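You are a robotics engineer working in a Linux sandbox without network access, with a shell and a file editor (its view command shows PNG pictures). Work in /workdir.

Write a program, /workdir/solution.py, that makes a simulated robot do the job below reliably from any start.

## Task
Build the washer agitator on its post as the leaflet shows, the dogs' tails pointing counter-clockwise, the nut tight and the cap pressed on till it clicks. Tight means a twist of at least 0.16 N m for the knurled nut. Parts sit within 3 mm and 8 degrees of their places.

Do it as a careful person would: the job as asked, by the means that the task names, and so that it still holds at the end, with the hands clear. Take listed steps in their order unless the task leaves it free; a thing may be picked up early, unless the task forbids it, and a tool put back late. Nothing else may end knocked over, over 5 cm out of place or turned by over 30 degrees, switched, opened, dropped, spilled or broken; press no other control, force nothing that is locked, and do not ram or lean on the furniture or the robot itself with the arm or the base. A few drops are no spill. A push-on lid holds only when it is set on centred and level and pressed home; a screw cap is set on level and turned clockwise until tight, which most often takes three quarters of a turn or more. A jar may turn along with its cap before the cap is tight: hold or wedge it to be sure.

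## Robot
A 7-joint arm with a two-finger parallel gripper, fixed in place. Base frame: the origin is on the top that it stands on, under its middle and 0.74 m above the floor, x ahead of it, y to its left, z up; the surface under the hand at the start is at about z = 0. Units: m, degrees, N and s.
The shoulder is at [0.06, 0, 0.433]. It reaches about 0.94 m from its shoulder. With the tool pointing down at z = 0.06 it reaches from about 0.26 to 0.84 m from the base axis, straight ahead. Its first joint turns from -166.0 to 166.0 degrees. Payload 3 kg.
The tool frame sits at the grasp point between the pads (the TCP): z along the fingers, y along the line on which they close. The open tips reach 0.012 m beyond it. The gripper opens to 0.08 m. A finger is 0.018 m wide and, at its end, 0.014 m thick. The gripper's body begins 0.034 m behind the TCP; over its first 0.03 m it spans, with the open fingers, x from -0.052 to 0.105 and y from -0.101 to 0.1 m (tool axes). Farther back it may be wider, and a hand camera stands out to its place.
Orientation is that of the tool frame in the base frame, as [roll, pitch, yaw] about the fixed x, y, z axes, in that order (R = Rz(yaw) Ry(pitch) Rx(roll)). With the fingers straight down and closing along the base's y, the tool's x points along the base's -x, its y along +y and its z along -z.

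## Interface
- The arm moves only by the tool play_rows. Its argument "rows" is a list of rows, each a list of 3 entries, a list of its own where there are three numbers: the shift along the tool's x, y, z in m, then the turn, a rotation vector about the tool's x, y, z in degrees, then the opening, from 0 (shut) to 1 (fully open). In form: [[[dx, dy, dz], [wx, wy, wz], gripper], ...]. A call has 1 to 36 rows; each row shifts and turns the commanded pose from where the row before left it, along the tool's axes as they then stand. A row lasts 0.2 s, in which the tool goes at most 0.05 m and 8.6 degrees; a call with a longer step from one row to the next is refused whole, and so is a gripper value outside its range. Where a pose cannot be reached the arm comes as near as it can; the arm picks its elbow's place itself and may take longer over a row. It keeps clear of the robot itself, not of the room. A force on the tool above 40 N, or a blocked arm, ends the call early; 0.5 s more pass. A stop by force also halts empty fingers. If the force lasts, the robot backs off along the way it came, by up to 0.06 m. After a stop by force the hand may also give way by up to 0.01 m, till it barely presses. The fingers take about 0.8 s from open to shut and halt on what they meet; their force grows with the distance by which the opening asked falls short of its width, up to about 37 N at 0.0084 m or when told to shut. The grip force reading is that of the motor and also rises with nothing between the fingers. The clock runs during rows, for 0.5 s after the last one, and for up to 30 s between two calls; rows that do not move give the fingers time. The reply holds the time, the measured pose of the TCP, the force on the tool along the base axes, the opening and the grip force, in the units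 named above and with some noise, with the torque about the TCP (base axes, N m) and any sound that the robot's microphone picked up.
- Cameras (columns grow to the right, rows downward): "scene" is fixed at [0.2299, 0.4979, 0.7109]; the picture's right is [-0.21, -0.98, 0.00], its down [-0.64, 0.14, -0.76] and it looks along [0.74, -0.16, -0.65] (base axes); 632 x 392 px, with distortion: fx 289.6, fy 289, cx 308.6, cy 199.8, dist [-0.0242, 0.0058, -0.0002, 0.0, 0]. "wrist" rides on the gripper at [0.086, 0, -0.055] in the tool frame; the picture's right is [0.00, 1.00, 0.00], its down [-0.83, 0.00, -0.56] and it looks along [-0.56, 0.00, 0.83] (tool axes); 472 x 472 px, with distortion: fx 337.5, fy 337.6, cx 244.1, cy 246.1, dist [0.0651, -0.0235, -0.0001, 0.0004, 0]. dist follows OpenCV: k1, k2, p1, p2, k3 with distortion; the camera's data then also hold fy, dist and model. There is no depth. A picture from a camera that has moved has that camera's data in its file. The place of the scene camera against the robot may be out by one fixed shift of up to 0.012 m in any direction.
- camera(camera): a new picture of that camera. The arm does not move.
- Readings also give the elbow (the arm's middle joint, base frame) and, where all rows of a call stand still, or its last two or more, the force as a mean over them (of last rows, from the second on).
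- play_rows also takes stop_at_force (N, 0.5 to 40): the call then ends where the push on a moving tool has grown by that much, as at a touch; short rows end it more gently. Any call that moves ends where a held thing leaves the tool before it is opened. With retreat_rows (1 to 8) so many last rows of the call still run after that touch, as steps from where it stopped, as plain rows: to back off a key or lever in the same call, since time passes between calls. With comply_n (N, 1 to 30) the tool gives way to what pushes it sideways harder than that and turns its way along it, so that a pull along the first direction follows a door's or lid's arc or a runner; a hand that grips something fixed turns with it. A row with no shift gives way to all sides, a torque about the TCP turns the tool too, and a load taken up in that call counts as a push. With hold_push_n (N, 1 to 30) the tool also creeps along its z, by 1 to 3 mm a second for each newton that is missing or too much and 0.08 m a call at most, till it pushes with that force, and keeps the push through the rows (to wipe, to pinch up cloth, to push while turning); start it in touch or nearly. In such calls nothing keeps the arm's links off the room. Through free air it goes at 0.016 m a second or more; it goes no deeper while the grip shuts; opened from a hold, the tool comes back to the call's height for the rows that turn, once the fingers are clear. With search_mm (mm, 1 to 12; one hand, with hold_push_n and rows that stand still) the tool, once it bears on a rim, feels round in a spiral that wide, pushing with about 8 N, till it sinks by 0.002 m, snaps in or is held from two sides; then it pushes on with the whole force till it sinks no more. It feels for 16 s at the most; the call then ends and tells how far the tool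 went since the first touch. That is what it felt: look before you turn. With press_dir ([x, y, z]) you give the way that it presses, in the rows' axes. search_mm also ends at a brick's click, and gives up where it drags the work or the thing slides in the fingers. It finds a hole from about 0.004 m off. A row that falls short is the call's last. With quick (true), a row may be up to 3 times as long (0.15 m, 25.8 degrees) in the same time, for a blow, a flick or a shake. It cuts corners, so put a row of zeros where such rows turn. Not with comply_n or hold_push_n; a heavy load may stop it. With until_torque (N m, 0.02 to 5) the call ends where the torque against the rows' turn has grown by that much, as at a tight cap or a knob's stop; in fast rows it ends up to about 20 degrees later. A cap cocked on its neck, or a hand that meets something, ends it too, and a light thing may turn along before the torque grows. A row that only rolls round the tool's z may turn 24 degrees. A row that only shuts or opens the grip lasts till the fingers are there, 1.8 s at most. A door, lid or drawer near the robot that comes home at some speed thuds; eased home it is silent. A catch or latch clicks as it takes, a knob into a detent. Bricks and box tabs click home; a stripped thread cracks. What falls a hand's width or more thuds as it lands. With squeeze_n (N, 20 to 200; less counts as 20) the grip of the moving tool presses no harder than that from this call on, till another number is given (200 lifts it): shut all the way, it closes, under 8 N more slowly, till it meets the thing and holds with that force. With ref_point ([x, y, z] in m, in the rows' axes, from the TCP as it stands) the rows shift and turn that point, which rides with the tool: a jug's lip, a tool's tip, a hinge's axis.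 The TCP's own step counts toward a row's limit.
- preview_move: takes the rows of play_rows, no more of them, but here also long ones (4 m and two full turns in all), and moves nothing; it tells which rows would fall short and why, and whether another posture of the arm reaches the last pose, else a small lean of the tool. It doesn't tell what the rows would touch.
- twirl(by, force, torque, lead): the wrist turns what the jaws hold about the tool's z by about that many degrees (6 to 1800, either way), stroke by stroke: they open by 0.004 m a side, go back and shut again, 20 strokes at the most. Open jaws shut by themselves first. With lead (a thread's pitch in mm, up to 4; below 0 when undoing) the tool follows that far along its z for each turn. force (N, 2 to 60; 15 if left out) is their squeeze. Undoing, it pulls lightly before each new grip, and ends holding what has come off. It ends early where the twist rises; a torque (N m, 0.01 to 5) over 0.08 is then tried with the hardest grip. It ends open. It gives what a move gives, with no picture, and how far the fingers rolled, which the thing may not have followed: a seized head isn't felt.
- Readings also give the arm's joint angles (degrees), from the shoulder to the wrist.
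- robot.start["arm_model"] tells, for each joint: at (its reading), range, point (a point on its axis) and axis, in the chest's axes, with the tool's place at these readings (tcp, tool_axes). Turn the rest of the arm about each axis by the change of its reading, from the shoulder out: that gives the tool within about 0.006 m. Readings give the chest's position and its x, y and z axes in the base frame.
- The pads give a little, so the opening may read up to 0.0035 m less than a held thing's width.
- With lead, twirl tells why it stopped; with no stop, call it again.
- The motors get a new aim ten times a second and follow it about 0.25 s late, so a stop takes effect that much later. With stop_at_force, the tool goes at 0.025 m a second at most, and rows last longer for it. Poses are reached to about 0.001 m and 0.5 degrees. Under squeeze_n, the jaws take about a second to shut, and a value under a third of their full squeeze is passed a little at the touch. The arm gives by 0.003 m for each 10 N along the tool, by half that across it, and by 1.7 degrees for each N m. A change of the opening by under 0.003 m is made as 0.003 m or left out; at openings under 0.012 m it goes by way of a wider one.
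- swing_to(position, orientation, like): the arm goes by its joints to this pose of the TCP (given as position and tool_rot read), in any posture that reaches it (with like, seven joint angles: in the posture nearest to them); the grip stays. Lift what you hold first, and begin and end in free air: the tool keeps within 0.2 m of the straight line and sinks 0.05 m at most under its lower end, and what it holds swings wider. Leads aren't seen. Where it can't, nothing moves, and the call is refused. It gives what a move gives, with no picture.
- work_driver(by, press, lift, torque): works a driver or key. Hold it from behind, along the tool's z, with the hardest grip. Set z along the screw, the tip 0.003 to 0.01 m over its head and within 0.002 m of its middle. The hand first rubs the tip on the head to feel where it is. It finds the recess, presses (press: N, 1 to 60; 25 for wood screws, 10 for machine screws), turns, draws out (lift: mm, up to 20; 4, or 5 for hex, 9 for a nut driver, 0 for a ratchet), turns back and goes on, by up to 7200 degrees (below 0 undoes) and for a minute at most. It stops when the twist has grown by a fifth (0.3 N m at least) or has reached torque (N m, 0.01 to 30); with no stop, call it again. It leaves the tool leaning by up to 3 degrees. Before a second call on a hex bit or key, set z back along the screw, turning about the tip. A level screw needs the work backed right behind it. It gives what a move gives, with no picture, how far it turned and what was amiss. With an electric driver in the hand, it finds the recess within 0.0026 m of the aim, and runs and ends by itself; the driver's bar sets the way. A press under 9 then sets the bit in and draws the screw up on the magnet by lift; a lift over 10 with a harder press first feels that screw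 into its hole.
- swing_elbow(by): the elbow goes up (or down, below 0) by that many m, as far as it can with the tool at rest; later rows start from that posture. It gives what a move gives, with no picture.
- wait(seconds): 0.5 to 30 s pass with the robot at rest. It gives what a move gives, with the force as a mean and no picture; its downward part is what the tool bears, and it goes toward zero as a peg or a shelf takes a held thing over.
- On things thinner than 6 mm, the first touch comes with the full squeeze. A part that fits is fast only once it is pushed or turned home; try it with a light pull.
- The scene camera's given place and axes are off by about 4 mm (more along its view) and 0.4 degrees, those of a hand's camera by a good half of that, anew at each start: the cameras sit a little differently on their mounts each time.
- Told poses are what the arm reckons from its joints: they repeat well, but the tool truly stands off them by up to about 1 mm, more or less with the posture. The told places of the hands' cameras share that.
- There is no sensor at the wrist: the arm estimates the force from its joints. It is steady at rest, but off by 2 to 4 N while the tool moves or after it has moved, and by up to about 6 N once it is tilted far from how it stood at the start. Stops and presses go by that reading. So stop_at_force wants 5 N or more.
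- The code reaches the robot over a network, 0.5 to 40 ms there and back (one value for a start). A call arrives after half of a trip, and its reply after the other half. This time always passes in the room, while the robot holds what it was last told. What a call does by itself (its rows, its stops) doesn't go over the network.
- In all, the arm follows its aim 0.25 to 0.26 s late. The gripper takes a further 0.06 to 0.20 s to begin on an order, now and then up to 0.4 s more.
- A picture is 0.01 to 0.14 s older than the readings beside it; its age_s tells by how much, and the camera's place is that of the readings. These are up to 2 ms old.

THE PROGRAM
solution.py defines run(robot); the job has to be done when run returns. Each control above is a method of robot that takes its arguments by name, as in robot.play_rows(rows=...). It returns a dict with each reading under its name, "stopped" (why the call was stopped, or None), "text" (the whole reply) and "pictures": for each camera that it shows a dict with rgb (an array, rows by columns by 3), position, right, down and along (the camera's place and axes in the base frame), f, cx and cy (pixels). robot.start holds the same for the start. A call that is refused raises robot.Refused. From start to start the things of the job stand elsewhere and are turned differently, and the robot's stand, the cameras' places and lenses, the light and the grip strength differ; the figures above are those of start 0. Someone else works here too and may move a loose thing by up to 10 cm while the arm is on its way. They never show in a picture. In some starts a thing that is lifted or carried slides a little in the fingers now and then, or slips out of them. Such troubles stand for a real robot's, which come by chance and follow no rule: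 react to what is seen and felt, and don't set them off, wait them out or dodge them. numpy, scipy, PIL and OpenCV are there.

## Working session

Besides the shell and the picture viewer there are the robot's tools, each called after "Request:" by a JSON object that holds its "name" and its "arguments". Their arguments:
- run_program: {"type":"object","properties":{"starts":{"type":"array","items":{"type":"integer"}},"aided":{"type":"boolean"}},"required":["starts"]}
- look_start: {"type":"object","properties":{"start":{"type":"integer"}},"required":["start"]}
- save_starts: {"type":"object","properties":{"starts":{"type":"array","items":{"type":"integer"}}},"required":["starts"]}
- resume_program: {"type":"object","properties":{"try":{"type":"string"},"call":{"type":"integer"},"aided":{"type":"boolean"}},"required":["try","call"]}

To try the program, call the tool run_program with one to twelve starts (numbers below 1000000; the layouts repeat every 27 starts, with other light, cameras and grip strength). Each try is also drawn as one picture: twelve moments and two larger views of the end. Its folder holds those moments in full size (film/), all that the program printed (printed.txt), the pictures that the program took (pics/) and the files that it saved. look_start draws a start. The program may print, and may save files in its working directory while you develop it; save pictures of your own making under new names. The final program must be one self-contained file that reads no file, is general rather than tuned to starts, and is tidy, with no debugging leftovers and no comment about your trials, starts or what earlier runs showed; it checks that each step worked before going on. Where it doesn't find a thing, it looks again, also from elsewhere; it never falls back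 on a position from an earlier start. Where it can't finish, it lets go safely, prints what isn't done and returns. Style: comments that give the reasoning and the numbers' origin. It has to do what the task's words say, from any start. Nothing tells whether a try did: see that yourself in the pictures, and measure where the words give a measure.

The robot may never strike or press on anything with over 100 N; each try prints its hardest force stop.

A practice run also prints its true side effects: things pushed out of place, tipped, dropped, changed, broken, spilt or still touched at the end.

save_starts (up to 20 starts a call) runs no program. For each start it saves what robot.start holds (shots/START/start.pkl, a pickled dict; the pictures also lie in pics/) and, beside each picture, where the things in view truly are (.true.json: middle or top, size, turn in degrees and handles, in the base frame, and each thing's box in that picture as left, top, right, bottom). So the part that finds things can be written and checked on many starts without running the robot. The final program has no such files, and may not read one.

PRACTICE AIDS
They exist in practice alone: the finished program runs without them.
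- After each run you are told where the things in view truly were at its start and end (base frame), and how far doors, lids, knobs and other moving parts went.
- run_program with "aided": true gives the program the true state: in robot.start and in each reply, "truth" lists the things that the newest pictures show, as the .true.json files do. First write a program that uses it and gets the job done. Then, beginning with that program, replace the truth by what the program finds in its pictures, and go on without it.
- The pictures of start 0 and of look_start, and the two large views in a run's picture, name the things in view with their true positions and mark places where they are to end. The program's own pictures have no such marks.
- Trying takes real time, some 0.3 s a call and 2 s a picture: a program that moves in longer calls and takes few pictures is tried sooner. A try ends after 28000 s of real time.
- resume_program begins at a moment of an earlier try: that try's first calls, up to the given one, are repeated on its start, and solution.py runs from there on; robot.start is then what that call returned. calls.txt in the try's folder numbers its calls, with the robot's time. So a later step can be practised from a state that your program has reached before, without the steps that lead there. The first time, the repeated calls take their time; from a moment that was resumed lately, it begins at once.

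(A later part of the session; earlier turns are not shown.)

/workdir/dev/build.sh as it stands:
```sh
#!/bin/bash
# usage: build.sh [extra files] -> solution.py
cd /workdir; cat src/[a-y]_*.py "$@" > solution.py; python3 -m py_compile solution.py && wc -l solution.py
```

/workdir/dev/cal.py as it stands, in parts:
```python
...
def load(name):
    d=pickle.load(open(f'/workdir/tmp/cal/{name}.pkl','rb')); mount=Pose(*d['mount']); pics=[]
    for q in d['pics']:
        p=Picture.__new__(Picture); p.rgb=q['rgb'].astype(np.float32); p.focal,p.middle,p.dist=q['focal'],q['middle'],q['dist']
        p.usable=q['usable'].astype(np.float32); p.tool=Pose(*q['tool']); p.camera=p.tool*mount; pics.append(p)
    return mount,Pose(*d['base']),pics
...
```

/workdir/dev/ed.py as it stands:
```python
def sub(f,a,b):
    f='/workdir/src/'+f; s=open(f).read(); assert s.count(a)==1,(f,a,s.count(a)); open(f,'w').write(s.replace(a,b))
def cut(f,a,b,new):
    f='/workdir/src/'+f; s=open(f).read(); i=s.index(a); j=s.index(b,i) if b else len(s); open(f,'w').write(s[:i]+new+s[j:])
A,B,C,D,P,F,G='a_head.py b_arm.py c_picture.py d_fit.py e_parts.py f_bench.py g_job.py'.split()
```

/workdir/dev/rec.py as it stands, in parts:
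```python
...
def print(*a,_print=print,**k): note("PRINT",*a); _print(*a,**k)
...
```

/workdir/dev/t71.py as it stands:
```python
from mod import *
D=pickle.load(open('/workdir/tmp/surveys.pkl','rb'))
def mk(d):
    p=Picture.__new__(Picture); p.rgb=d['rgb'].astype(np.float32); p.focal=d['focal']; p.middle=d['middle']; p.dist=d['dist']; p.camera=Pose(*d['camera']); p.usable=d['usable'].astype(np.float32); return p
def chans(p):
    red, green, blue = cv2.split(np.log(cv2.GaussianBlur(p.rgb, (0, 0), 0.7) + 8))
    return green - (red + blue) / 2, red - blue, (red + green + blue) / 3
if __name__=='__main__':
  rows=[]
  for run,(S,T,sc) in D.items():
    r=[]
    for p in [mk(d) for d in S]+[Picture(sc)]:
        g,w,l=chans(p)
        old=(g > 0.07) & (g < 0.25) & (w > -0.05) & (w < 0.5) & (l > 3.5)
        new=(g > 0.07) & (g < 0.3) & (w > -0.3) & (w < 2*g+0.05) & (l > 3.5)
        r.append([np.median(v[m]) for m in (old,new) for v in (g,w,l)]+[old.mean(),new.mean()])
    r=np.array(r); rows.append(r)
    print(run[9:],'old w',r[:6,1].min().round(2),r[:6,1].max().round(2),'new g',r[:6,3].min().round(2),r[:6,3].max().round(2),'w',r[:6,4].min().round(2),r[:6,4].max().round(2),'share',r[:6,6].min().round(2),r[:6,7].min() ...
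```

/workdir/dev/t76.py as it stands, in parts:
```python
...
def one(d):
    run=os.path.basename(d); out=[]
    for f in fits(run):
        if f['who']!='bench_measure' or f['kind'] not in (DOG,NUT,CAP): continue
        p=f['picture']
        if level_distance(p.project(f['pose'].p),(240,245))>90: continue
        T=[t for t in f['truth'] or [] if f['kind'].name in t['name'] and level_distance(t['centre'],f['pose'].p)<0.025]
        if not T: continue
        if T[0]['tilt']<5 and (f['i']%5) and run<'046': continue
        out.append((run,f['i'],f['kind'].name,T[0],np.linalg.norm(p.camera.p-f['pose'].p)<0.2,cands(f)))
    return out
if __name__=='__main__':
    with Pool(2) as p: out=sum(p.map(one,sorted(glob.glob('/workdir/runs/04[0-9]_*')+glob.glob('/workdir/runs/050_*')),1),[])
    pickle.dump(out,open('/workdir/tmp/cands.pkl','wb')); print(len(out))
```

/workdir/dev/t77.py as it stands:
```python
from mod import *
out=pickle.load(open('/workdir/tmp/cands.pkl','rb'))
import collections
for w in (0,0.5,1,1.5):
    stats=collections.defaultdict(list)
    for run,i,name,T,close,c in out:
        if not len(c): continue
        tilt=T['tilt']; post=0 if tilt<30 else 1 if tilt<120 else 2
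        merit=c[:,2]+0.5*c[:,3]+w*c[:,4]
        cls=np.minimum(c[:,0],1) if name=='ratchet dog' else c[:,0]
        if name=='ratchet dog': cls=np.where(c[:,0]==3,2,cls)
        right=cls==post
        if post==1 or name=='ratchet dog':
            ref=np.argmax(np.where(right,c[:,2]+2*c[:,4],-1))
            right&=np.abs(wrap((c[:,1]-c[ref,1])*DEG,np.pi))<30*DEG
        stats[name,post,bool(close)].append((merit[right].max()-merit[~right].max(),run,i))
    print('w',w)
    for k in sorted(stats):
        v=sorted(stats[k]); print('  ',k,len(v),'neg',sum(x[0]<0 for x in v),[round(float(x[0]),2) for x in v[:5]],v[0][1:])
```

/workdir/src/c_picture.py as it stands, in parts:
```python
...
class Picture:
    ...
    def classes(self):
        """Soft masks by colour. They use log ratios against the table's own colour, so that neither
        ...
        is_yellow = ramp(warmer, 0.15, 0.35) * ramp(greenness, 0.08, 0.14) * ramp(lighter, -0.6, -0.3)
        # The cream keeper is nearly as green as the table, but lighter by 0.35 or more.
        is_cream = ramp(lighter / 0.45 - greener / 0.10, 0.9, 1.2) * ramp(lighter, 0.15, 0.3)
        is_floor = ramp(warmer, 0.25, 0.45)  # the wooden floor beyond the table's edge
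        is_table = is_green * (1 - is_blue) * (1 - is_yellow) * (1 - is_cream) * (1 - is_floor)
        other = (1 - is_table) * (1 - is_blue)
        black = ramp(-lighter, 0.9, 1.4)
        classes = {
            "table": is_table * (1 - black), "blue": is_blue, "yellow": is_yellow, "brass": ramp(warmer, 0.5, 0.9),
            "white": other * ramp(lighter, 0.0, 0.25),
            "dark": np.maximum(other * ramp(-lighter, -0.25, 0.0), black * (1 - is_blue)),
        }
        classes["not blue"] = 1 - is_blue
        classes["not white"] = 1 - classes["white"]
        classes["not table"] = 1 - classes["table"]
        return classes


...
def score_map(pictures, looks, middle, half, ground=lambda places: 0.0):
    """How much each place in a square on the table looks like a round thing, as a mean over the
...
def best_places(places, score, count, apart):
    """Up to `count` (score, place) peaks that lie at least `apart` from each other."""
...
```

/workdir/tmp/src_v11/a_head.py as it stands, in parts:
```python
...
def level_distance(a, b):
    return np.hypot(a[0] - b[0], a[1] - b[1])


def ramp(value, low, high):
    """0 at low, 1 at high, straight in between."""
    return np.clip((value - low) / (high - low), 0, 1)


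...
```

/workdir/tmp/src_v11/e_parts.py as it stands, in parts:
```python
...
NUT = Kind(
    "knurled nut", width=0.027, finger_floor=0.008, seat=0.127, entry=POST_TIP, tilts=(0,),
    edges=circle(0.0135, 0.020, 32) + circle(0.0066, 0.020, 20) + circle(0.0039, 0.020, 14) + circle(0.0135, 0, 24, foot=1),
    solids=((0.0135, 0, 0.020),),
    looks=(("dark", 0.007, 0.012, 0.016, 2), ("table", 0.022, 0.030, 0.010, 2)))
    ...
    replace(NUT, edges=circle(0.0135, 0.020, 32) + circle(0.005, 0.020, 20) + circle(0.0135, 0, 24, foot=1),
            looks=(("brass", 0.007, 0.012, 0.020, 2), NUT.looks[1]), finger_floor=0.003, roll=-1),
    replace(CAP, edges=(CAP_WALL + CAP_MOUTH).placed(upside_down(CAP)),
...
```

View /workdir/tmp/m.png

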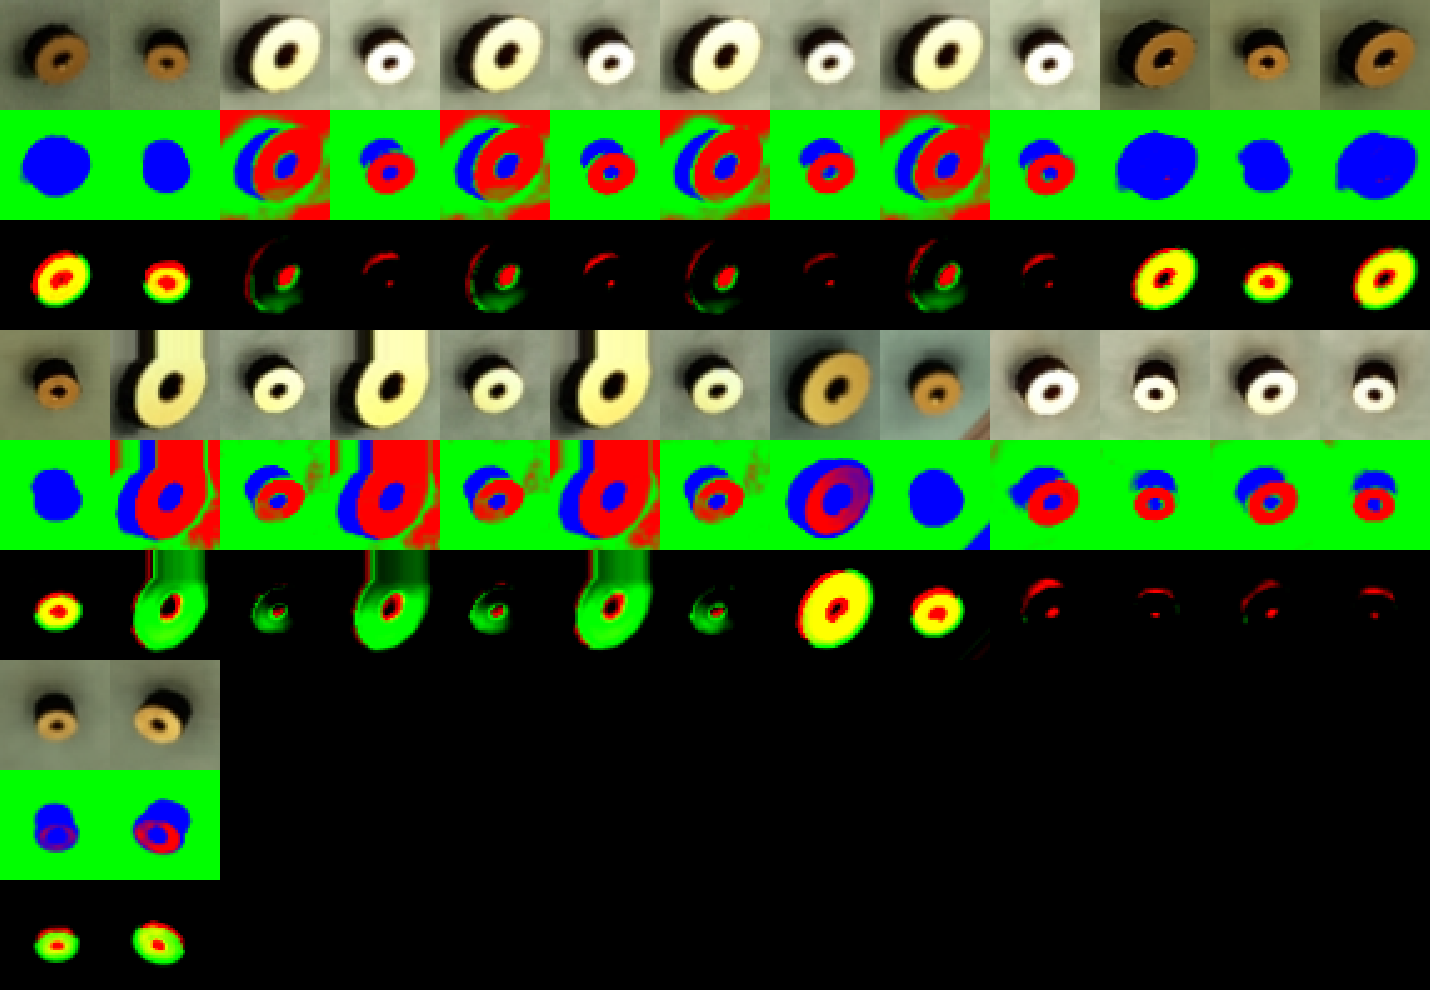

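```bash
cd /workdir/dev; python3 - <<'EOF'
from ed import *
sub(C,'''"yellow": is_yellow, "brass": ramp(warmer, 0.5, 0.9),''','''"yellow": is_yellow,''')
sub(C,'''        classes["not blue"] = 1 - is_blue
''','''        classes["brass"] = np.maximum(ramp(warmer, 0.5, 0.9), classes["white"])  # orange, or white with glare
        classes["not blue"] = 1 - is_blue
''')
EOF
cat > t79.py <<'EOF'
from t71 import *
FL=pickle.load(open('/workdir/tmp/flipped.pkl','rb'))
opts={'a':(("brass", 0.007, 0.012, 0.020, 2),("dark",0,0.003,0.019,0.5),("table", 0.022, 0.030, 0.010, 2)),
      'b':(("brass", 0.007, 0.012, 0.020, 2),("dark",0,0.003,0.019,0.5),("table", 0.022, 0.030, 0.010, 1)),
      'c':(("brass", 0.007, 0.012, 0.020, 2),("table", 0.022, 0.030, 0.010, 2))}
tr={k:[] for k in opts}; fa={k:[] for k in opts}
for run,S,c in FL:
    P=[mk(d) for d in S]
    for k,l in opts.items(): tr[k].append(score_map(P,l,c,0.015)[1].max())
for run,(S,T,sc) in list(D.items())[::2]:
    P=[mk(d) for d in S]; L=pickle.load(open(f'/workdir/runs/{run}/log.pkl','rb'))[:22]
    TT=[t for n,kw,r in L if not isinstance(r,str) for t in r.get('truth',[])]
    for k,l in opts.items():
        pl,s=score_map(P,l,(0.55,0.05),0.4)
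        pk=[(v,p) for v,p in best_places(pl,s,10,0.03) if all(level_distance(p,t['centre'])>0.6*(0.0135+max(t['size'][:2])/2) for t in TT if t['name']!='leaflet')]
        fa[k].append(pk[0][0] if pk else 0)
for k in opts: print(k,np.round(tr[k],2),'false',np.sort(fa[k])[-8:].round(2))
EOF
time python3 t79.py
```

```text
a [0.9  0.7  0.68 0.68 0.67 0.82 0.81 0.71 0.74 0.73 0.94 0.78 0.69 0.47] false [0.11 0.11 0.11 0.11 0.13 0.13 0.14 0.23]
b [0.92 0.76 0.75 0.75 0.74 0.83 0.82 0.75 0.78 0.78 0.95 0.79 0.69 0.49] false [0.21 0.21 0.21 0.22 0.22 0.24 0.24 0.25]
c [0.9  0.74 0.73 0.74 0.72 0.82 0.81 0.76 0.75 0.78 0.94 0.79 0.69 0.47] false [0.33 0.33 0.34 0.34 0.43 0.43 0.45 0.53]
real	0m44.930s
user	0m56.538s
sys	0m5.657s
```

```bash
cd /workdir/dev; python3 - <<'EOF'
from ed import *
sub(P,'''            looks=(("brass", 0.007, 0.012, 0.020, 2), NUT.looks[1]), finger_floor=0.003, roll=-1),''','''            looks=(("brass", 0.007, 0.012, 0.020, 2), ("dark", 0.0, 0.003, 0.019, 0.5), NUT.looks[1]),
            finger_floor=0.003, roll=-1),''')
EOF
sed -i "s/if f\['who'\]!='bench_measure' or f\['kind'\] not in (DOG,NUT,CAP): continue/if f['who']!='bench_measure' or f['kind'] not in (NUT,): continue/; s/if T\[0\]\['tilt'\]<5 and (f\['i'\]%5) and run<'046': continue/pass/; s/runs\/050_\*/runs\/05[01]_*/" t76.py
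export OMP_NUM_THREADS=1 OPENBLAS_NUM_THREADS=1; time python3 t76.py; python3 t77.py | tail -7; cd ..; dev/build.sh dev/rec.py
```

```text
331
w 1.5
   ('knurled nut', 0, False) 118 neg 0 [0.32, 0.33, 0.36, 0.38, 0.39] ('044_start120', 133)
   ('knurled nut', 0, True) 106 neg 0 [0.34, 0.35, 0.35, 0.36, 0.37] ('050_start148', 164)
   ('knurled nut', 1, False) 44 neg 0 [0.04, 0.11, 0.11, 0.14, 0.2] ('049_start144', 173)
   ('knurled nut', 1, True) 43 neg 4 [-0.03, -0.01, -0.0, -0.0, 0.01] ('050_start151', 129)
   ('knurled nut', 2, False) 10 neg 0 [0.02, 0.27, 0.67, 0.78, 0.79] ('049_start145', 178)
   ('knurled nut', 2, True) 10 neg 0 [0.23, 0.24, 0.26, 0.31, 0.32] ('051_start153', 204)
1946 solution.py
real	1m11.045s
user	2m1.698s
sys	0m14.755s
```

Request:
{"name": "run_program", "arguments": {"starts": [134,155,156,157,158,159,160,161,162,163,164,165], "aided": true}}

```text
start 134: the program ran to its end; ended at 683 s after 371 calls; force stops 0; side effects: none; picture: runs/052_start134/film.png
truly, at the start (base frame, m): bearing ring middle [0.691, 0.133, 0.005], turned -87.0 degrees; ratchet cam middle [0.52, 0.335, 0.017], turned -29.0 degrees; ratchet dog middle [0.829, 0.244, 0.006], turned 77.0 degrees; ratchet dog middle [0.641, 0.328, 0.006], turned 114.0 degrees; ratchet dog middle [0.607, 0.286, 0.006], turned 113.0 degrees; ratchet dog middle [0.802, 0.294, 0.006], turned 125.0 degrees; dog keeper middle [0.58, -0.041, 0.008], turned -141.0 degrees; spiral auger middle [0.347, 0.029, 0.041], turned 39.0 degrees; knurled nut middle [0.427, 0.256, 0.01], turned -72.0 degrees; agitator cap middle [0.349, 0.188, 0.016], turned 95.0 degrees
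truly, at the end (base frame, m): spiral auger middle [0.536, 0.126, 0.091], turned 54.0 degrees; agitator cap middle [0.539, 0.131, 0.141], turned 80.0 degrees; leaflet middle [0.64, -0.215, 0.133], turned -179.0 degrees
Fitting the ratchet dog: the ratchet dog is not where it was.
Fitting the ratchet dog: the ratchet dog has slipped out of the fingers.
The agitator is built.
calls 372 real 520 cpu 54

start 155: the program ran to its end; ended at 678 s after 363 calls; force stops 0; side effects: none; picture: runs/052_start155/film.png
truly, at the start (base frame, m): bearing ring middle [0.719, 0.097, 0.005], turned 111.0 degrees; ratchet cam middle [0.65, -0.123, 0.017], turned 44.0 degrees; ratchet dog middle [0.595, 0.227, 0.006], turned -117.0 degrees; ratchet dog middle [0.651, -0.001, 0.006], turned 70.0 degrees; ratchet dog middle [0.488, 0.154, 0.006], turned 136.0 degrees; ratchet dog middle [0.87, 0.194, 0.006], turned 134.0 degrees; dog keeper middle [0.834, -0.082, 0.008], turned -68.0 degrees; spiral auger middle [0.349, 0.148, 0.041], turned 33.0 degrees; knurled nut middle [0.58, 0.155, 0.01], turned -8.0 degrees; agitator cap middle [0.47, 0.228, 0.016], turned 88.0 degrees
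truly, at the end (base frame, m): spiral auger middle [0.535, 0.03, 0.091], turned 3.0 degrees; agitator cap middle [0.541, 0.03, 0.141], turned 43.0 degrees; leaflet middle [0.501, -0.32, 0.133], turned -173.0 degrees
Fitting the ratchet dog: the ratchet dog is not where it was.
The agitator is built.
calls 364 real 530 cpu 50

start 156: the program ran to its end; ended at 589 s after 318 calls; force stops 0; side effects: none; picture: runs/052_start156/film.png
truly, at the start (base frame, m): bearing ring middle [0.698, 0.228, 0.005], turned -153.0 degrees; ratchet cam middle [0.243, 0.143, 0.017], turned -124.0 degrees; ratchet dog middle [0.729, -0.002, 0.006], turned -130.0 degrees; ratchet dog middle [0.51, 0.212, 0.006], turned 4.0 degrees; ratchet dog middle [0.625, 0.26, 0.006], turned -62.0 degrees; ratchet dog middle [0.716, -0.063, 0.006], turned -41.0 degrees; dog keeper middle [0.635, 0.103, 0.008], turned -167.0 degrees; spiral auger middle [0.283, -0.046, 0.041], turned 72.0 degrees; knurled nut middle [0.434, 0.285, 0.01], turned -3.0 degrees; agitator cap middle [0.361, 0.233, 0.016], turned -46.0 degrees
truly, at the end (base frame, m): spiral auger middle [0.442, 0.075, 0.091], turned 102.0 degrees; agitator cap middle [0.441, 0.08, 0.141], turned -92.0 degrees; leaflet middle [0.42, -0.258, 0.133], turned 178.0 degrees
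Fitting the ratchet dog: the ratchet dog is not where it was.
The agitator is built.
calls 319 real 458 cpu 41

start 157: the program ran to its end; ended at 613 s after 330 calls; force stops 0; side effects: none; picture: runs/052_start157/film.png
truly, at the start (base frame, m): bearing ring middle [0.697, 0.353, 0.005], turned 118.0 degrees; ratchet cam middle [0.597, 0.274, 0.017], turned -26.0 degrees; ratchet dog middle [0.56, 0.448, 0.006], turned -20.0 degrees; ratchet dog middle [0.508, 0.434, 0.006], turned -128.0 degrees; ratchet dog middle [0.542, 0.582, 0.006], turned -94.0 degrees; ratchet dog middle [0.629, 0.384, 0.006], turned -52.0 degrees; dog keeper middle [0.387, 0.445, 0.008], turned 176.0 degrees; spiral auger middle [0.318, 0.163, 0.041], turned -99.0 degrees; knurled nut middle [0.338, 0.337, 0.01], turned 74.0 degrees; agitator cap middle [0.214, 0.312, 0.016], turned -135.0 degrees
truly, at the end (base frame, m): spiral auger middle [0.433, 0.267, 0.091], turned -99.0 degrees; agitator cap middle [0.432, 0.261, 0.141], turned -180.0 degrees; leaflet middle [0.739, 0.122, 0.133], turned -143.0 degrees
Fitting the ratchet dog: a move was cut short (the held thing left the tool; the commanded pose is now the measured one).
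The agitator is built.
calls 331 real 501 cpu 44

start 158: the program ran to its end; ended at 715 s after 392 calls; force stops 0; side effects: none; picture: runs/052_start158/film.png
truly, at the start (base frame, m): bearing ring middle [0.478, 0.448, 0.005], turned 105.0 degrees; ratchet cam middle [0.485, 0.703, 0.017], turned 135.0 degrees; ratchet dog middle [0.244, 0.659, 0.006], turned 97.0 degrees; ratchet dog middle [0.426, 0.377, 0.006], turned 170.0 degrees; ratchet dog middle [0.519, 0.612, 0.006], turned 118.0 degrees; ratchet dog middle [0.431, 0.555, 0.006], turned -11.0 degrees; dog keeper middle [0.635, 0.505, 0.008], turned 134.0 degrees; spiral auger middle [0.197, 0.266, 0.041], turned 44.0 degrees; knurled nut middle [0.095, 0.457, 0.01], turned 31.0 degrees; agitator cap middle [0.162, 0.567, 0.016], turned -101.0 degrees; leaflet middle [0.434, 0.163, 0.133], turned -138.0 degrees
truly, at the end (base frame, m): spiral auger middle [0.286, 0.47, 0.091], turned 44.0 degrees; agitator cap middle [0.29, 0.474, 0.141], turned -21.0 degrees; leaflet middle [0.434, 0.163, 0.133], turned -138.0 degrees
Fitting the ratchet dog: a move was cut short (the held thing left the tool; the commanded pose is now the measured one).
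Fitting the cap: a move was cut short (the held thing left the tool; the commanded pose is now the measured one).
The agitator is built.
calls 393 real 554 cpu 53

start 159: the program ran to its end; ended at 547 s after 294 calls; force stops 0; side effects: none; picture: runs/052_start159/film.png
truly, at the start (base frame, m): bearing ring middle [0.566, 0.269, 0.005], turned 37.0 degrees; ratchet cam middle [0.687, -0.021, 0.017], turned 86.0 degrees; ratchet dog middle [0.474, 0.128, 0.006], turned 91.0 degrees; ratchet dog middle [0.722, -0.104, 0.006], turned 49.0 degrees; ratchet dog middle [0.587, 0.171, 0.006], turned -7.0 degrees; ratchet dog middle [0.799, -0.08, 0.006], turned 173.0 degrees; dog keeper middle [0.883, 0.162, 0.008], turned 4.0 degrees; spiral auger middle [0.268, -0.05, 0.041], turned -8.0 degrees; knurled nut middle [0.381, -0.126, 0.01], turned -128.0 degrees; agitator cap middle [0.344, 0.17, 0.016], turned -33.0 degrees
truly, at the end (base frame, m): spiral auger middle [0.485, 0.029, 0.091], turned 7.0 degrees; agitator cap middle [0.491, 0.029, 0.141], turned -63.0 degrees; leaflet middle [0.535, -0.281, 0.133], turned -176.0 degrees
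The agitator is built.
calls 295 real 438 cpu 37

start 160: the program ran to its end; ended at 628 s after 332 calls; force stops 0; side effects: none; picture: runs/052_start160/film.png
truly, at the start (base frame, m): bearing ring middle [0.755, 0.094, 0.005], turned -109.0 degrees; ratchet cam middle [0.536, 0.257, 0.017], turned -46.0 degrees; ratchet dog middle [0.442, 0.256, 0.006], turned -113.0 degrees; ratchet dog middle [0.622, 0.18, 0.006], turned 93.0 degrees; ratchet dog middle [0.649, 0.218, 0.006], turned 79.0 degrees; ratchet dog middle [0.592, -0.039, 0.006], turned -102.0 degrees; dog keeper middle [0.86, 0.107, 0.008], turned 91.0 degrees; spiral auger middle [0.354, -0.037, 0.041], turned 152.0 degrees; knurled nut middle [0.27, 0.095, 0.01], turned -43.0 degrees; agitator cap middle [0.358, 0.24, 0.016], turned 104.0 degrees; leaflet middle [0.529, -0.274, 0.133], turned 172.0 degrees
truly, at the end (base frame, m): spiral auger middle [0.495, 0.078, 0.091], turned 167.0 degrees; agitator cap middle [0.489, 0.08, 0.141], turned 60.0 degrees; leaflet middle [0.529, -0.274, 0.133], turned 172.0 degrees
Fitting the knurled nut: there is no clear way for the arm.
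The agitator is built.
calls 333 real 472 cpu 44

start 161: the program ran to its end; ended at 601 s after 327 calls; force stops 0; side effects: none; picture: runs/052_start161/film.png
truly, at the start (base frame, m): bearing ring middle [0.691, 0.133, 0.005], turned -87.0 degrees; ratchet cam middle [0.52, 0.335, 0.017], turned -29.0 degrees; ratchet dog middle [0.829, 0.244, 0.006], turned 77.0 degrees; ratchet dog middle [0.641, 0.328, 0.006], turned 114.0 degrees; ratchet dog middle [0.607, 0.286, 0.006], turned 113.0 degrees; ratchet dog middle [0.802, 0.294, 0.006], turned 125.0 degrees; dog keeper middle [0.58, -0.041, 0.008], turned -141.0 degrees; spiral auger middle [0.347, 0.029, 0.041], turned 39.0 degrees; knurled nut middle [0.427, 0.256, 0.01], turned -72.0 degrees; agitator cap middle [0.349, 0.188, 0.016], turned 95.0 degrees
truly, at the end (base frame, m): spiral auger middle [0.537, 0.126, 0.091], turned 54.0 degrees; agitator cap middle [0.54, 0.13, 0.141], turned 80.0 degrees; leaflet middle [0.64, -0.215, 0.133], turned -179.0 degrees
The agitator is built.
calls 328 real 473 cpu 42

start 162: the program ran to its end; ended at 607 s after 324 calls; force stops 0; side effects: none; picture: runs/052_start162/film.png
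truly, at the start (base frame, m): bearing ring middle [0.416, 0.257, 0.005], turned -115.0 degrees; ratchet cam middle [0.765, 0.195, 0.017], turned -174.0 degrees; ratchet dog middle [0.671, 0.251, 0.006], turned -178.0 degrees; ratchet dog middle [0.853, 0.09, 0.006], turned -122.0 degrees; ratchet dog middle [0.64, -0.045, 0.006], turned -23.0 degrees; ratchet dog middle [0.749, 0.001, 0.006], turned -150.0 degrees; dog keeper middle [0.704, 0.087, 0.008], turned 168.0 degrees; spiral auger middle [0.498, -0.009, 0.041], turned -81.0 degrees; knurled nut middle [0.403, 0.127, 0.01], turned 107.0 degrees; agitator cap middle [0.583, 0.281, 0.016], turned -100.0 degrees
truly, at the end (base frame, m): spiral auger middle [0.537, 0.134, 0.091], turned -51.0 degrees; agitator cap middle [0.54, 0.13, 0.141], turned -130.0 degrees; leaflet middle [0.562, -0.231, 0.133], turned -178.0 degrees
Fitting the ratchet dog: a move was cut short (stopped in row 7: the held thing left the tool; the commanded pose is now the measured one).
The agitator is built.
calls 325 real 475 cpu 44

start 163: the program ran to its end; ended at 827 s after 459 calls; force stops 0; side effects: none; picture: runs/052_start163/film.png
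truly, at the start (base frame, m): bearing ring middle [0.779, 0.159, 0.005], turned 9.0 degrees; ratchet cam middle [0.505, 0.199, 0.017], turned -9.0 degrees; ratchet dog middle [0.887, 0.116, 0.006], turned 137.0 degrees; ratchet dog middle [0.728, 0.096, 0.006], turned -177.0 degrees; ratchet dog middle [0.831, 0.047, 0.006], turned 39.0 degrees; ratchet dog middle [0.725, -0.052, 0.006], turned -120.0 degrees; dog keeper middle [0.597, -0.145, 0.008], turned 66.0 degrees; spiral auger middle [0.378, 0.007, 0.041], turned -111.0 degrees; knurled nut middle [0.696, 0.0, 0.01], turned 126.0 degrees; agitator cap middle [0.38, 0.219, 0.016], turned -161.0 degrees; leaflet middle [0.565, -0.328, 0.133], turned -178.0 degrees
truly, at the end (base frame, m): spiral auger middle [0.543, 0.036, 0.091], turned -111.0 degrees; agitator cap middle [0.541, 0.03, 0.141], turned 139.0 degrees; leaflet middle [0.565, -0.328, 0.133], turned -178.0 degrees
Fitting the ratchet dog: a move was cut short (the held thing left the tool; the commanded pose is now the measured one).
Fitting the ratchet dog: a move was cut short (the held thing left the tool; the commanded pose is now the measured one).
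Fitting the dog keeper: the dog keeper is not where it was.
Fitting the dog keeper: a move was cut short (the held thing left the tool; the commanded pose is now the measured one).
The agitator is built.
calls 460 real 596 cpu 67

start 164: the program ran to its end; ended at 904 s after 512 calls; force stops 0; side effects: none; picture: runs/052_start164/film.png
truly, at the start (base frame, m): bearing ring middle [0.703, 0.193, 0.005], turned -116.0 degrees; ratchet cam middle [0.379, 0.115, 0.017], turned 87.0 degrees; ratchet dog middle [0.312, 0.204, 0.006], turned 0.0 degrees; ratchet dog middle [0.219, 0.26, 0.006], turned -136.0 degrees; ratchet dog middle [0.514, -0.007, 0.006], turned -149.0 degrees; ratchet dog middle [0.431, 0.012, 0.006], turned -72.0 degrees; dog keeper middle [0.409, 0.385, 0.008], turned 126.0 degrees; spiral auger middle [0.639, 0.306, 0.041], turned -152.0 degrees; knurled nut middle [0.581, 0.454, 0.01], turned -136.0 degrees; agitator cap middle [0.822, 0.373, 0.016], turned 143.0 degrees
truly, at the end (base frame, m): spiral auger middle [0.487, 0.228, 0.091], turned 77.0 degrees; agitator cap middle [0.489, 0.234, 0.141], turned -124.0 degrees; leaflet middle [0.212, 0.459, 0.133], turned 43.0 degrees
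Fitting the ratchet cam: a move was cut short (stopped in row 4: the held thing left the tool; the commanded pose is now the measured one).
Fitting the ratchet dog: the ratchet dog has not stayed in its place.
Fitting the ratchet dog: the ratchet dog has not stayed in its place.
Fitting the spiral auger: a move was cut short (stopped in row 7: the held thing left the tool; the commanded pose is now the measured one).
Fitting the spiral auger: the spiral auger can't be made out in the hand.
Fitting the cap: a move was cut short (stopped in row 7: the held thing left the tool; the commanded pose is now the measured one).
The agitator is built.
calls 513 real 643 cpu 66

start 165: the program ran to its end; ended at 794 s after 443 calls; force stops 0; side effects: none; picture: runs/052_start165/film.png
truly, at the start (base frame, m): bearing ring middle [0.342, 0.364, 0.005], turned 123.0 degrees; ratchet cam middle [0.486, 0.446, 0.017], turned -85.0 degrees; ratchet dog middle [0.245, 0.246, 0.006], turned 22.0 degrees; ratchet dog middle [0.641, 0.558, 0.006], turned -72.0 degrees; ratchet dog middle [0.622, 0.611, 0.006], turned -157.0 degrees; ratchet dog middle [0.402, 0.403, 0.006], turned -123.0 degrees; dog keeper middle [0.743, 0.288, 0.008], turned -177.0 degrees; spiral auger middle [0.309, 0.13, 0.041], turned -19.0 degrees; knurled nut middle [0.298, 0.312, 0.01], turned -110.0 degrees; agitator cap middle [0.202, 0.288, 0.016], turned -132.0 degrees
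truly, at the end (base frame, m): spiral auger middle [0.426, 0.264, 0.091], turned -23.0 degrees; agitator cap middle [0.431, 0.262, 0.141], turned -177.0 degrees; leaflet middle [0.599, -0.045, 0.133], turned -150.0 degrees
Fitting the ratchet dog: the ratchet dog is not where it was.
Fitting the dog keeper: the dog keeper has slid in the fingers.
The agitator is built.
calls 444 real 590 cpu 62
```

```bash
cd /workdir/dev; python3 vf.py 052 | cut -c1-230; cd ../runs; grep -n -B12 "TROUBLE in install: there is no clear" 052_start160/notes.txt | cut -c1-200; grep -n -B22 -m1 "TROUBLE in set_on" 052_start164/notes.txt | cut -c1-200
```

```text
52_start134  ring 2/55/0 cam 1/77/0 keeper 1/85/0 nut 1/137/0 camyaw 0 dogs [(-3, 70), (0, 70), (0, 70), (-3, 70)] ccw [18, 11, 12, 18]
52_start155  ring 1/55/0 cam 1/77/0 keeper 1/85/0 nut 1/137/0 camyaw -1 dogs [(0, 70), (0, 70), (0, 70), (0, 70)] ccw [15, 13, 15, 13]
52_start156  ring 2/55/0 cam 1/77/0 keeper 1/85/0 nut 1/137/0 camyaw 0 dogs [(0, 70), (3, 70), (0, 70), (0, 70)] ccw [12, 12, 17, 14]
52_start157  ring 1/55/0 cam 1/77/0 keeper 1/85/0 nut 1/137/0 camyaw 0 dogs [(0, 70), (0, 70), (0, 70), (2, 70)] ccw [18, 15, 13, 12]
52_start158  ring 1/55/0 cam 0/77/0 keeper 0/85/0 nut 0/137/0 camyaw 0 dogs [(-3, 70), (0, 70), (0, 70), (2, 70)] ccw [18, 15, 12, 13]
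52_start159  ring 0/55/0 cam 1/77/0 keeper 2/85/0 nut 1/137/0 camyaw 0 dogs [(3, 70), (0, 70), (0, 70), (0, 70)] ccw [13, 12, 15, 13]
52_start160  ring 2/55/0 cam 1/77/0 keeper 1/85/0 nut 1/137/0 camyaw 0 dogs [(1, 70), (0, 70), (-1, 70), (0, 70)] ccw [14, 13, 16, 15]
52_start161  ring 1/55/0 cam 0/77/0 keeper 0/85/0 nut 0/137/0 camyaw -0 dogs [(-1, 70), (0, 70), (0, 70), (0, 70)] ccw [15, 15, 14, 14]
52_start162  ring 1/55/0 cam 0/77/0 keeper 1/85/0 nut 0/137/0 camyaw 0 dogs [(1, 70), (0, 70), (2, 70), (1, 70)] ccw [14, 15, 13, 14]
52_start163  ring 0/55/0 cam 1/77/0 keeper 1/85/0 nut 1/137/0 camyaw 1 dogs [(0, 70), (1, 70), (0, 70), (1, 70)] ccw [14, 16, 12, 15]
52_start164  ring 1/55/0 cam 1/77/0 keeper 1/85/0 nut 1/137/0 camyaw -2 dogs [(0, 70), (4, 70), (-1, 70), (0, 70)] ccw [15, 7, 16, 11]
52_start165  ring 1/55/0 cam 1/77/0 keeper 1/85/0 nut 0/137/0 camyaw 0 dogs [(0, 70), (0, 70), (-1, 70), (-1, 70)] ccw [15, 14, 17, 13]
329-pick knurled nut 
330-  grip cost 3.4 heading 135 tilt 0
331-  #235 play_ 1  t326.6 p[304.3 113.2 72.8] F[0.6, -1.1, 0.1] o44.6 g0.0  
332-  #236 swing 0  t328.9 p[510.4 75.8 400.9] F[0.4, 0.5, -0.3] o44.6 g0.1 [10, -13, 0, 138, 0, 55, 0] 
333-  #237 swing 0  t334.1 p[269.4 94.3 99.2] F[0.6, -0.8, 0.3] o44.6 g0.1 [7, 23, 1, 157, -133, 1, -175] 
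334-  #238 swing 0  t334.9 p[269.5 94.7 92.1] F[1.5, -0.6, 0.5] o44.6 g0.0 [5, 25, 3, 157, -134, 2, -173] 
335- L125 #239 ed nut m0.95 p[269.0 95.3 -0.1] yaw0.0 lean0.0 d[-0.4 0.3 0.0] r[-0. -0. -0.]
336-  #240 play_ 18 {'stop_at_force': 8} t339.0 p[269.6 95.7 21.4] F[0.8, -1.4, 2.3] o44.6 g0.0  
337- L126 #241 ed nut m0.80 p[269.3 95.2 -0.1] yaw0.0 lean0.0 d[0.3 -0.0 0.0] r[0. 0. 0.]
338-  #242 play_ 1  t340.7 p[269.6 95.7 21.5] F[0.7, -1.5, 2.4] o26.9 g44.8  
339-  #243 play_ 7  t342.6 p[269.1 95.4 73.7] F[0.1, -0.5, -0.9] o26.9 g45.3  
340- L127 #244 ed nut m0.81 p[269.5 94.9 51.9] yaw-0.0 lean0.1 d[-0.5 -0.4 -0.2] r[-0.1 -0.1  0. ]
341:TROUBLE in install: there is no clear way for the arm
268- L103 #184 et dog m0.56 p[468.5 252.6 159.4] yaw134.3 lean0.8 d[0.3 0.0 -2.7] r[-0.  -0.6 -0.4]
269- L104 #184 et dog m0.84 p[470.0 251.0 162.4] yaw134.1 lean1.4 d[2.5 -0.0 9.3] r[-0.1 -1.3 -0.7]
270- L105 #184 et cam m0.90 p[488.1 233.1 59.8] yaw45.8 lean0.0 d[0.2 -0.7 -0.3] r[ 0.  -0.   0.7]
271-  #185 play_ 3  t271.7 p[460.6 250.3 179.3] F[1.0, -2.1, 1.7] o25.3 g26.8  
272-  #186 play_ 20 {'stop_at_force': 8} t276.2 p[460.1 250.7 98.8] F[0.6, -0.5, 3.3] o25.3 g27.4  
273- L106 #187 et dog m0.51 p[468.5 252.4 82.0] yaw135.7 lean0.4 d[0.2 -0.0 0.3] r[-0.  -0.6 -0.1]
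274- L107 #187 et dog m0.51 p[468.3 252.6 81.5] yaw135.7 lean0.7 d[-0.1 -0.0 8.8] r[-0.  -0.8 -0.1]
275- L108 #187 et cam m0.89 p[487.7 233.4 59.9] yaw45.9 lean0.0 d[0.1 -0.2 -0.2] r[ 0.  -0.   0.9]
276-  #188 play_ 3  t277.5 p[459.6 250.6 99.0] F[1.1, -0.7, 2.7] o25.3 g27.0  
277-  #189 play_ 6 {'stop_at_force': 6} t279.5 p[459.8 250.9 81.4] F[2.7, -0.5, 4.0] o25.5 g27.1  stopped in row 6: TOUCH
278- L109 #190 et dog m0.43 p[468.1 252.8 64.5] yaw135.6 lean0.6 d[-0.2 -0.0 -0.1] r[-0.   0.6 -0.1]
279- L110 #190 et dog m0.34 p[466.8 254.0 62.4] yaw135.6 lean2.2 d[-1.9 -0.0 6.8] r[-0.   2.2 -0.1]
280-true_up 
281-  #191 play_ 1  t280.5 p[459.8 250.8 81.4] F[2.9, -0.6, 3.3] o35.6 g0.0  
282-  #192 play_ 8  t282.6 p[441.8 267.4 146.9] F[1.2, -0.6, 1.9] o35.6 g0.1  
283-  #193 play_ 1  t283.8 p[441.9 267.4 146.8] F[1.2, -0.8, 1.8] o79.9 g0.0  
284-  #194 swing 0  t285.2 p[477.1 275.1 163.4] F[0.5, -1.0, 1.4] o79.9 g0.1 [40, 28, 1, 124, -40, 53, -32] 
285- L111 #195 et cam m0.77 p[487.4 233.7 60.2] yaw41.1 lean0.0 d[0.1 0.2 -0.0] r[-0.   0.  -3.9]
286- L112 #195 et dog m1.00 p[509.0 252.0 64.2] yaw40.1 lean0.0 d[0.2 -2.3 0.0] r[ 0.  -0.  -4.9]
287- L113 #195 et dog m0.98 p[469.8 255.1 64.2] yaw128.9 lean0.0 d[-0.4 -2.7 0.0] r[ 0.  -0.  -6.2]
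288- L114 #195 et dog m0.38 p[466.5 216.0 64.2] yaw-143.3 lean0.0 d[-0.6 -2.3 -0.0] r[ 0.  -0.  -8.4]
289- L115 #195 et dog m1.00 p[505.7 212.2 64.2] yaw-50.3 lean0.0 d[0.1 -2.3 0.0] r[ 0.  -0.  -5.3]
290:TROUBLE in set_on: the ratchet dog has not stayed in its place
```

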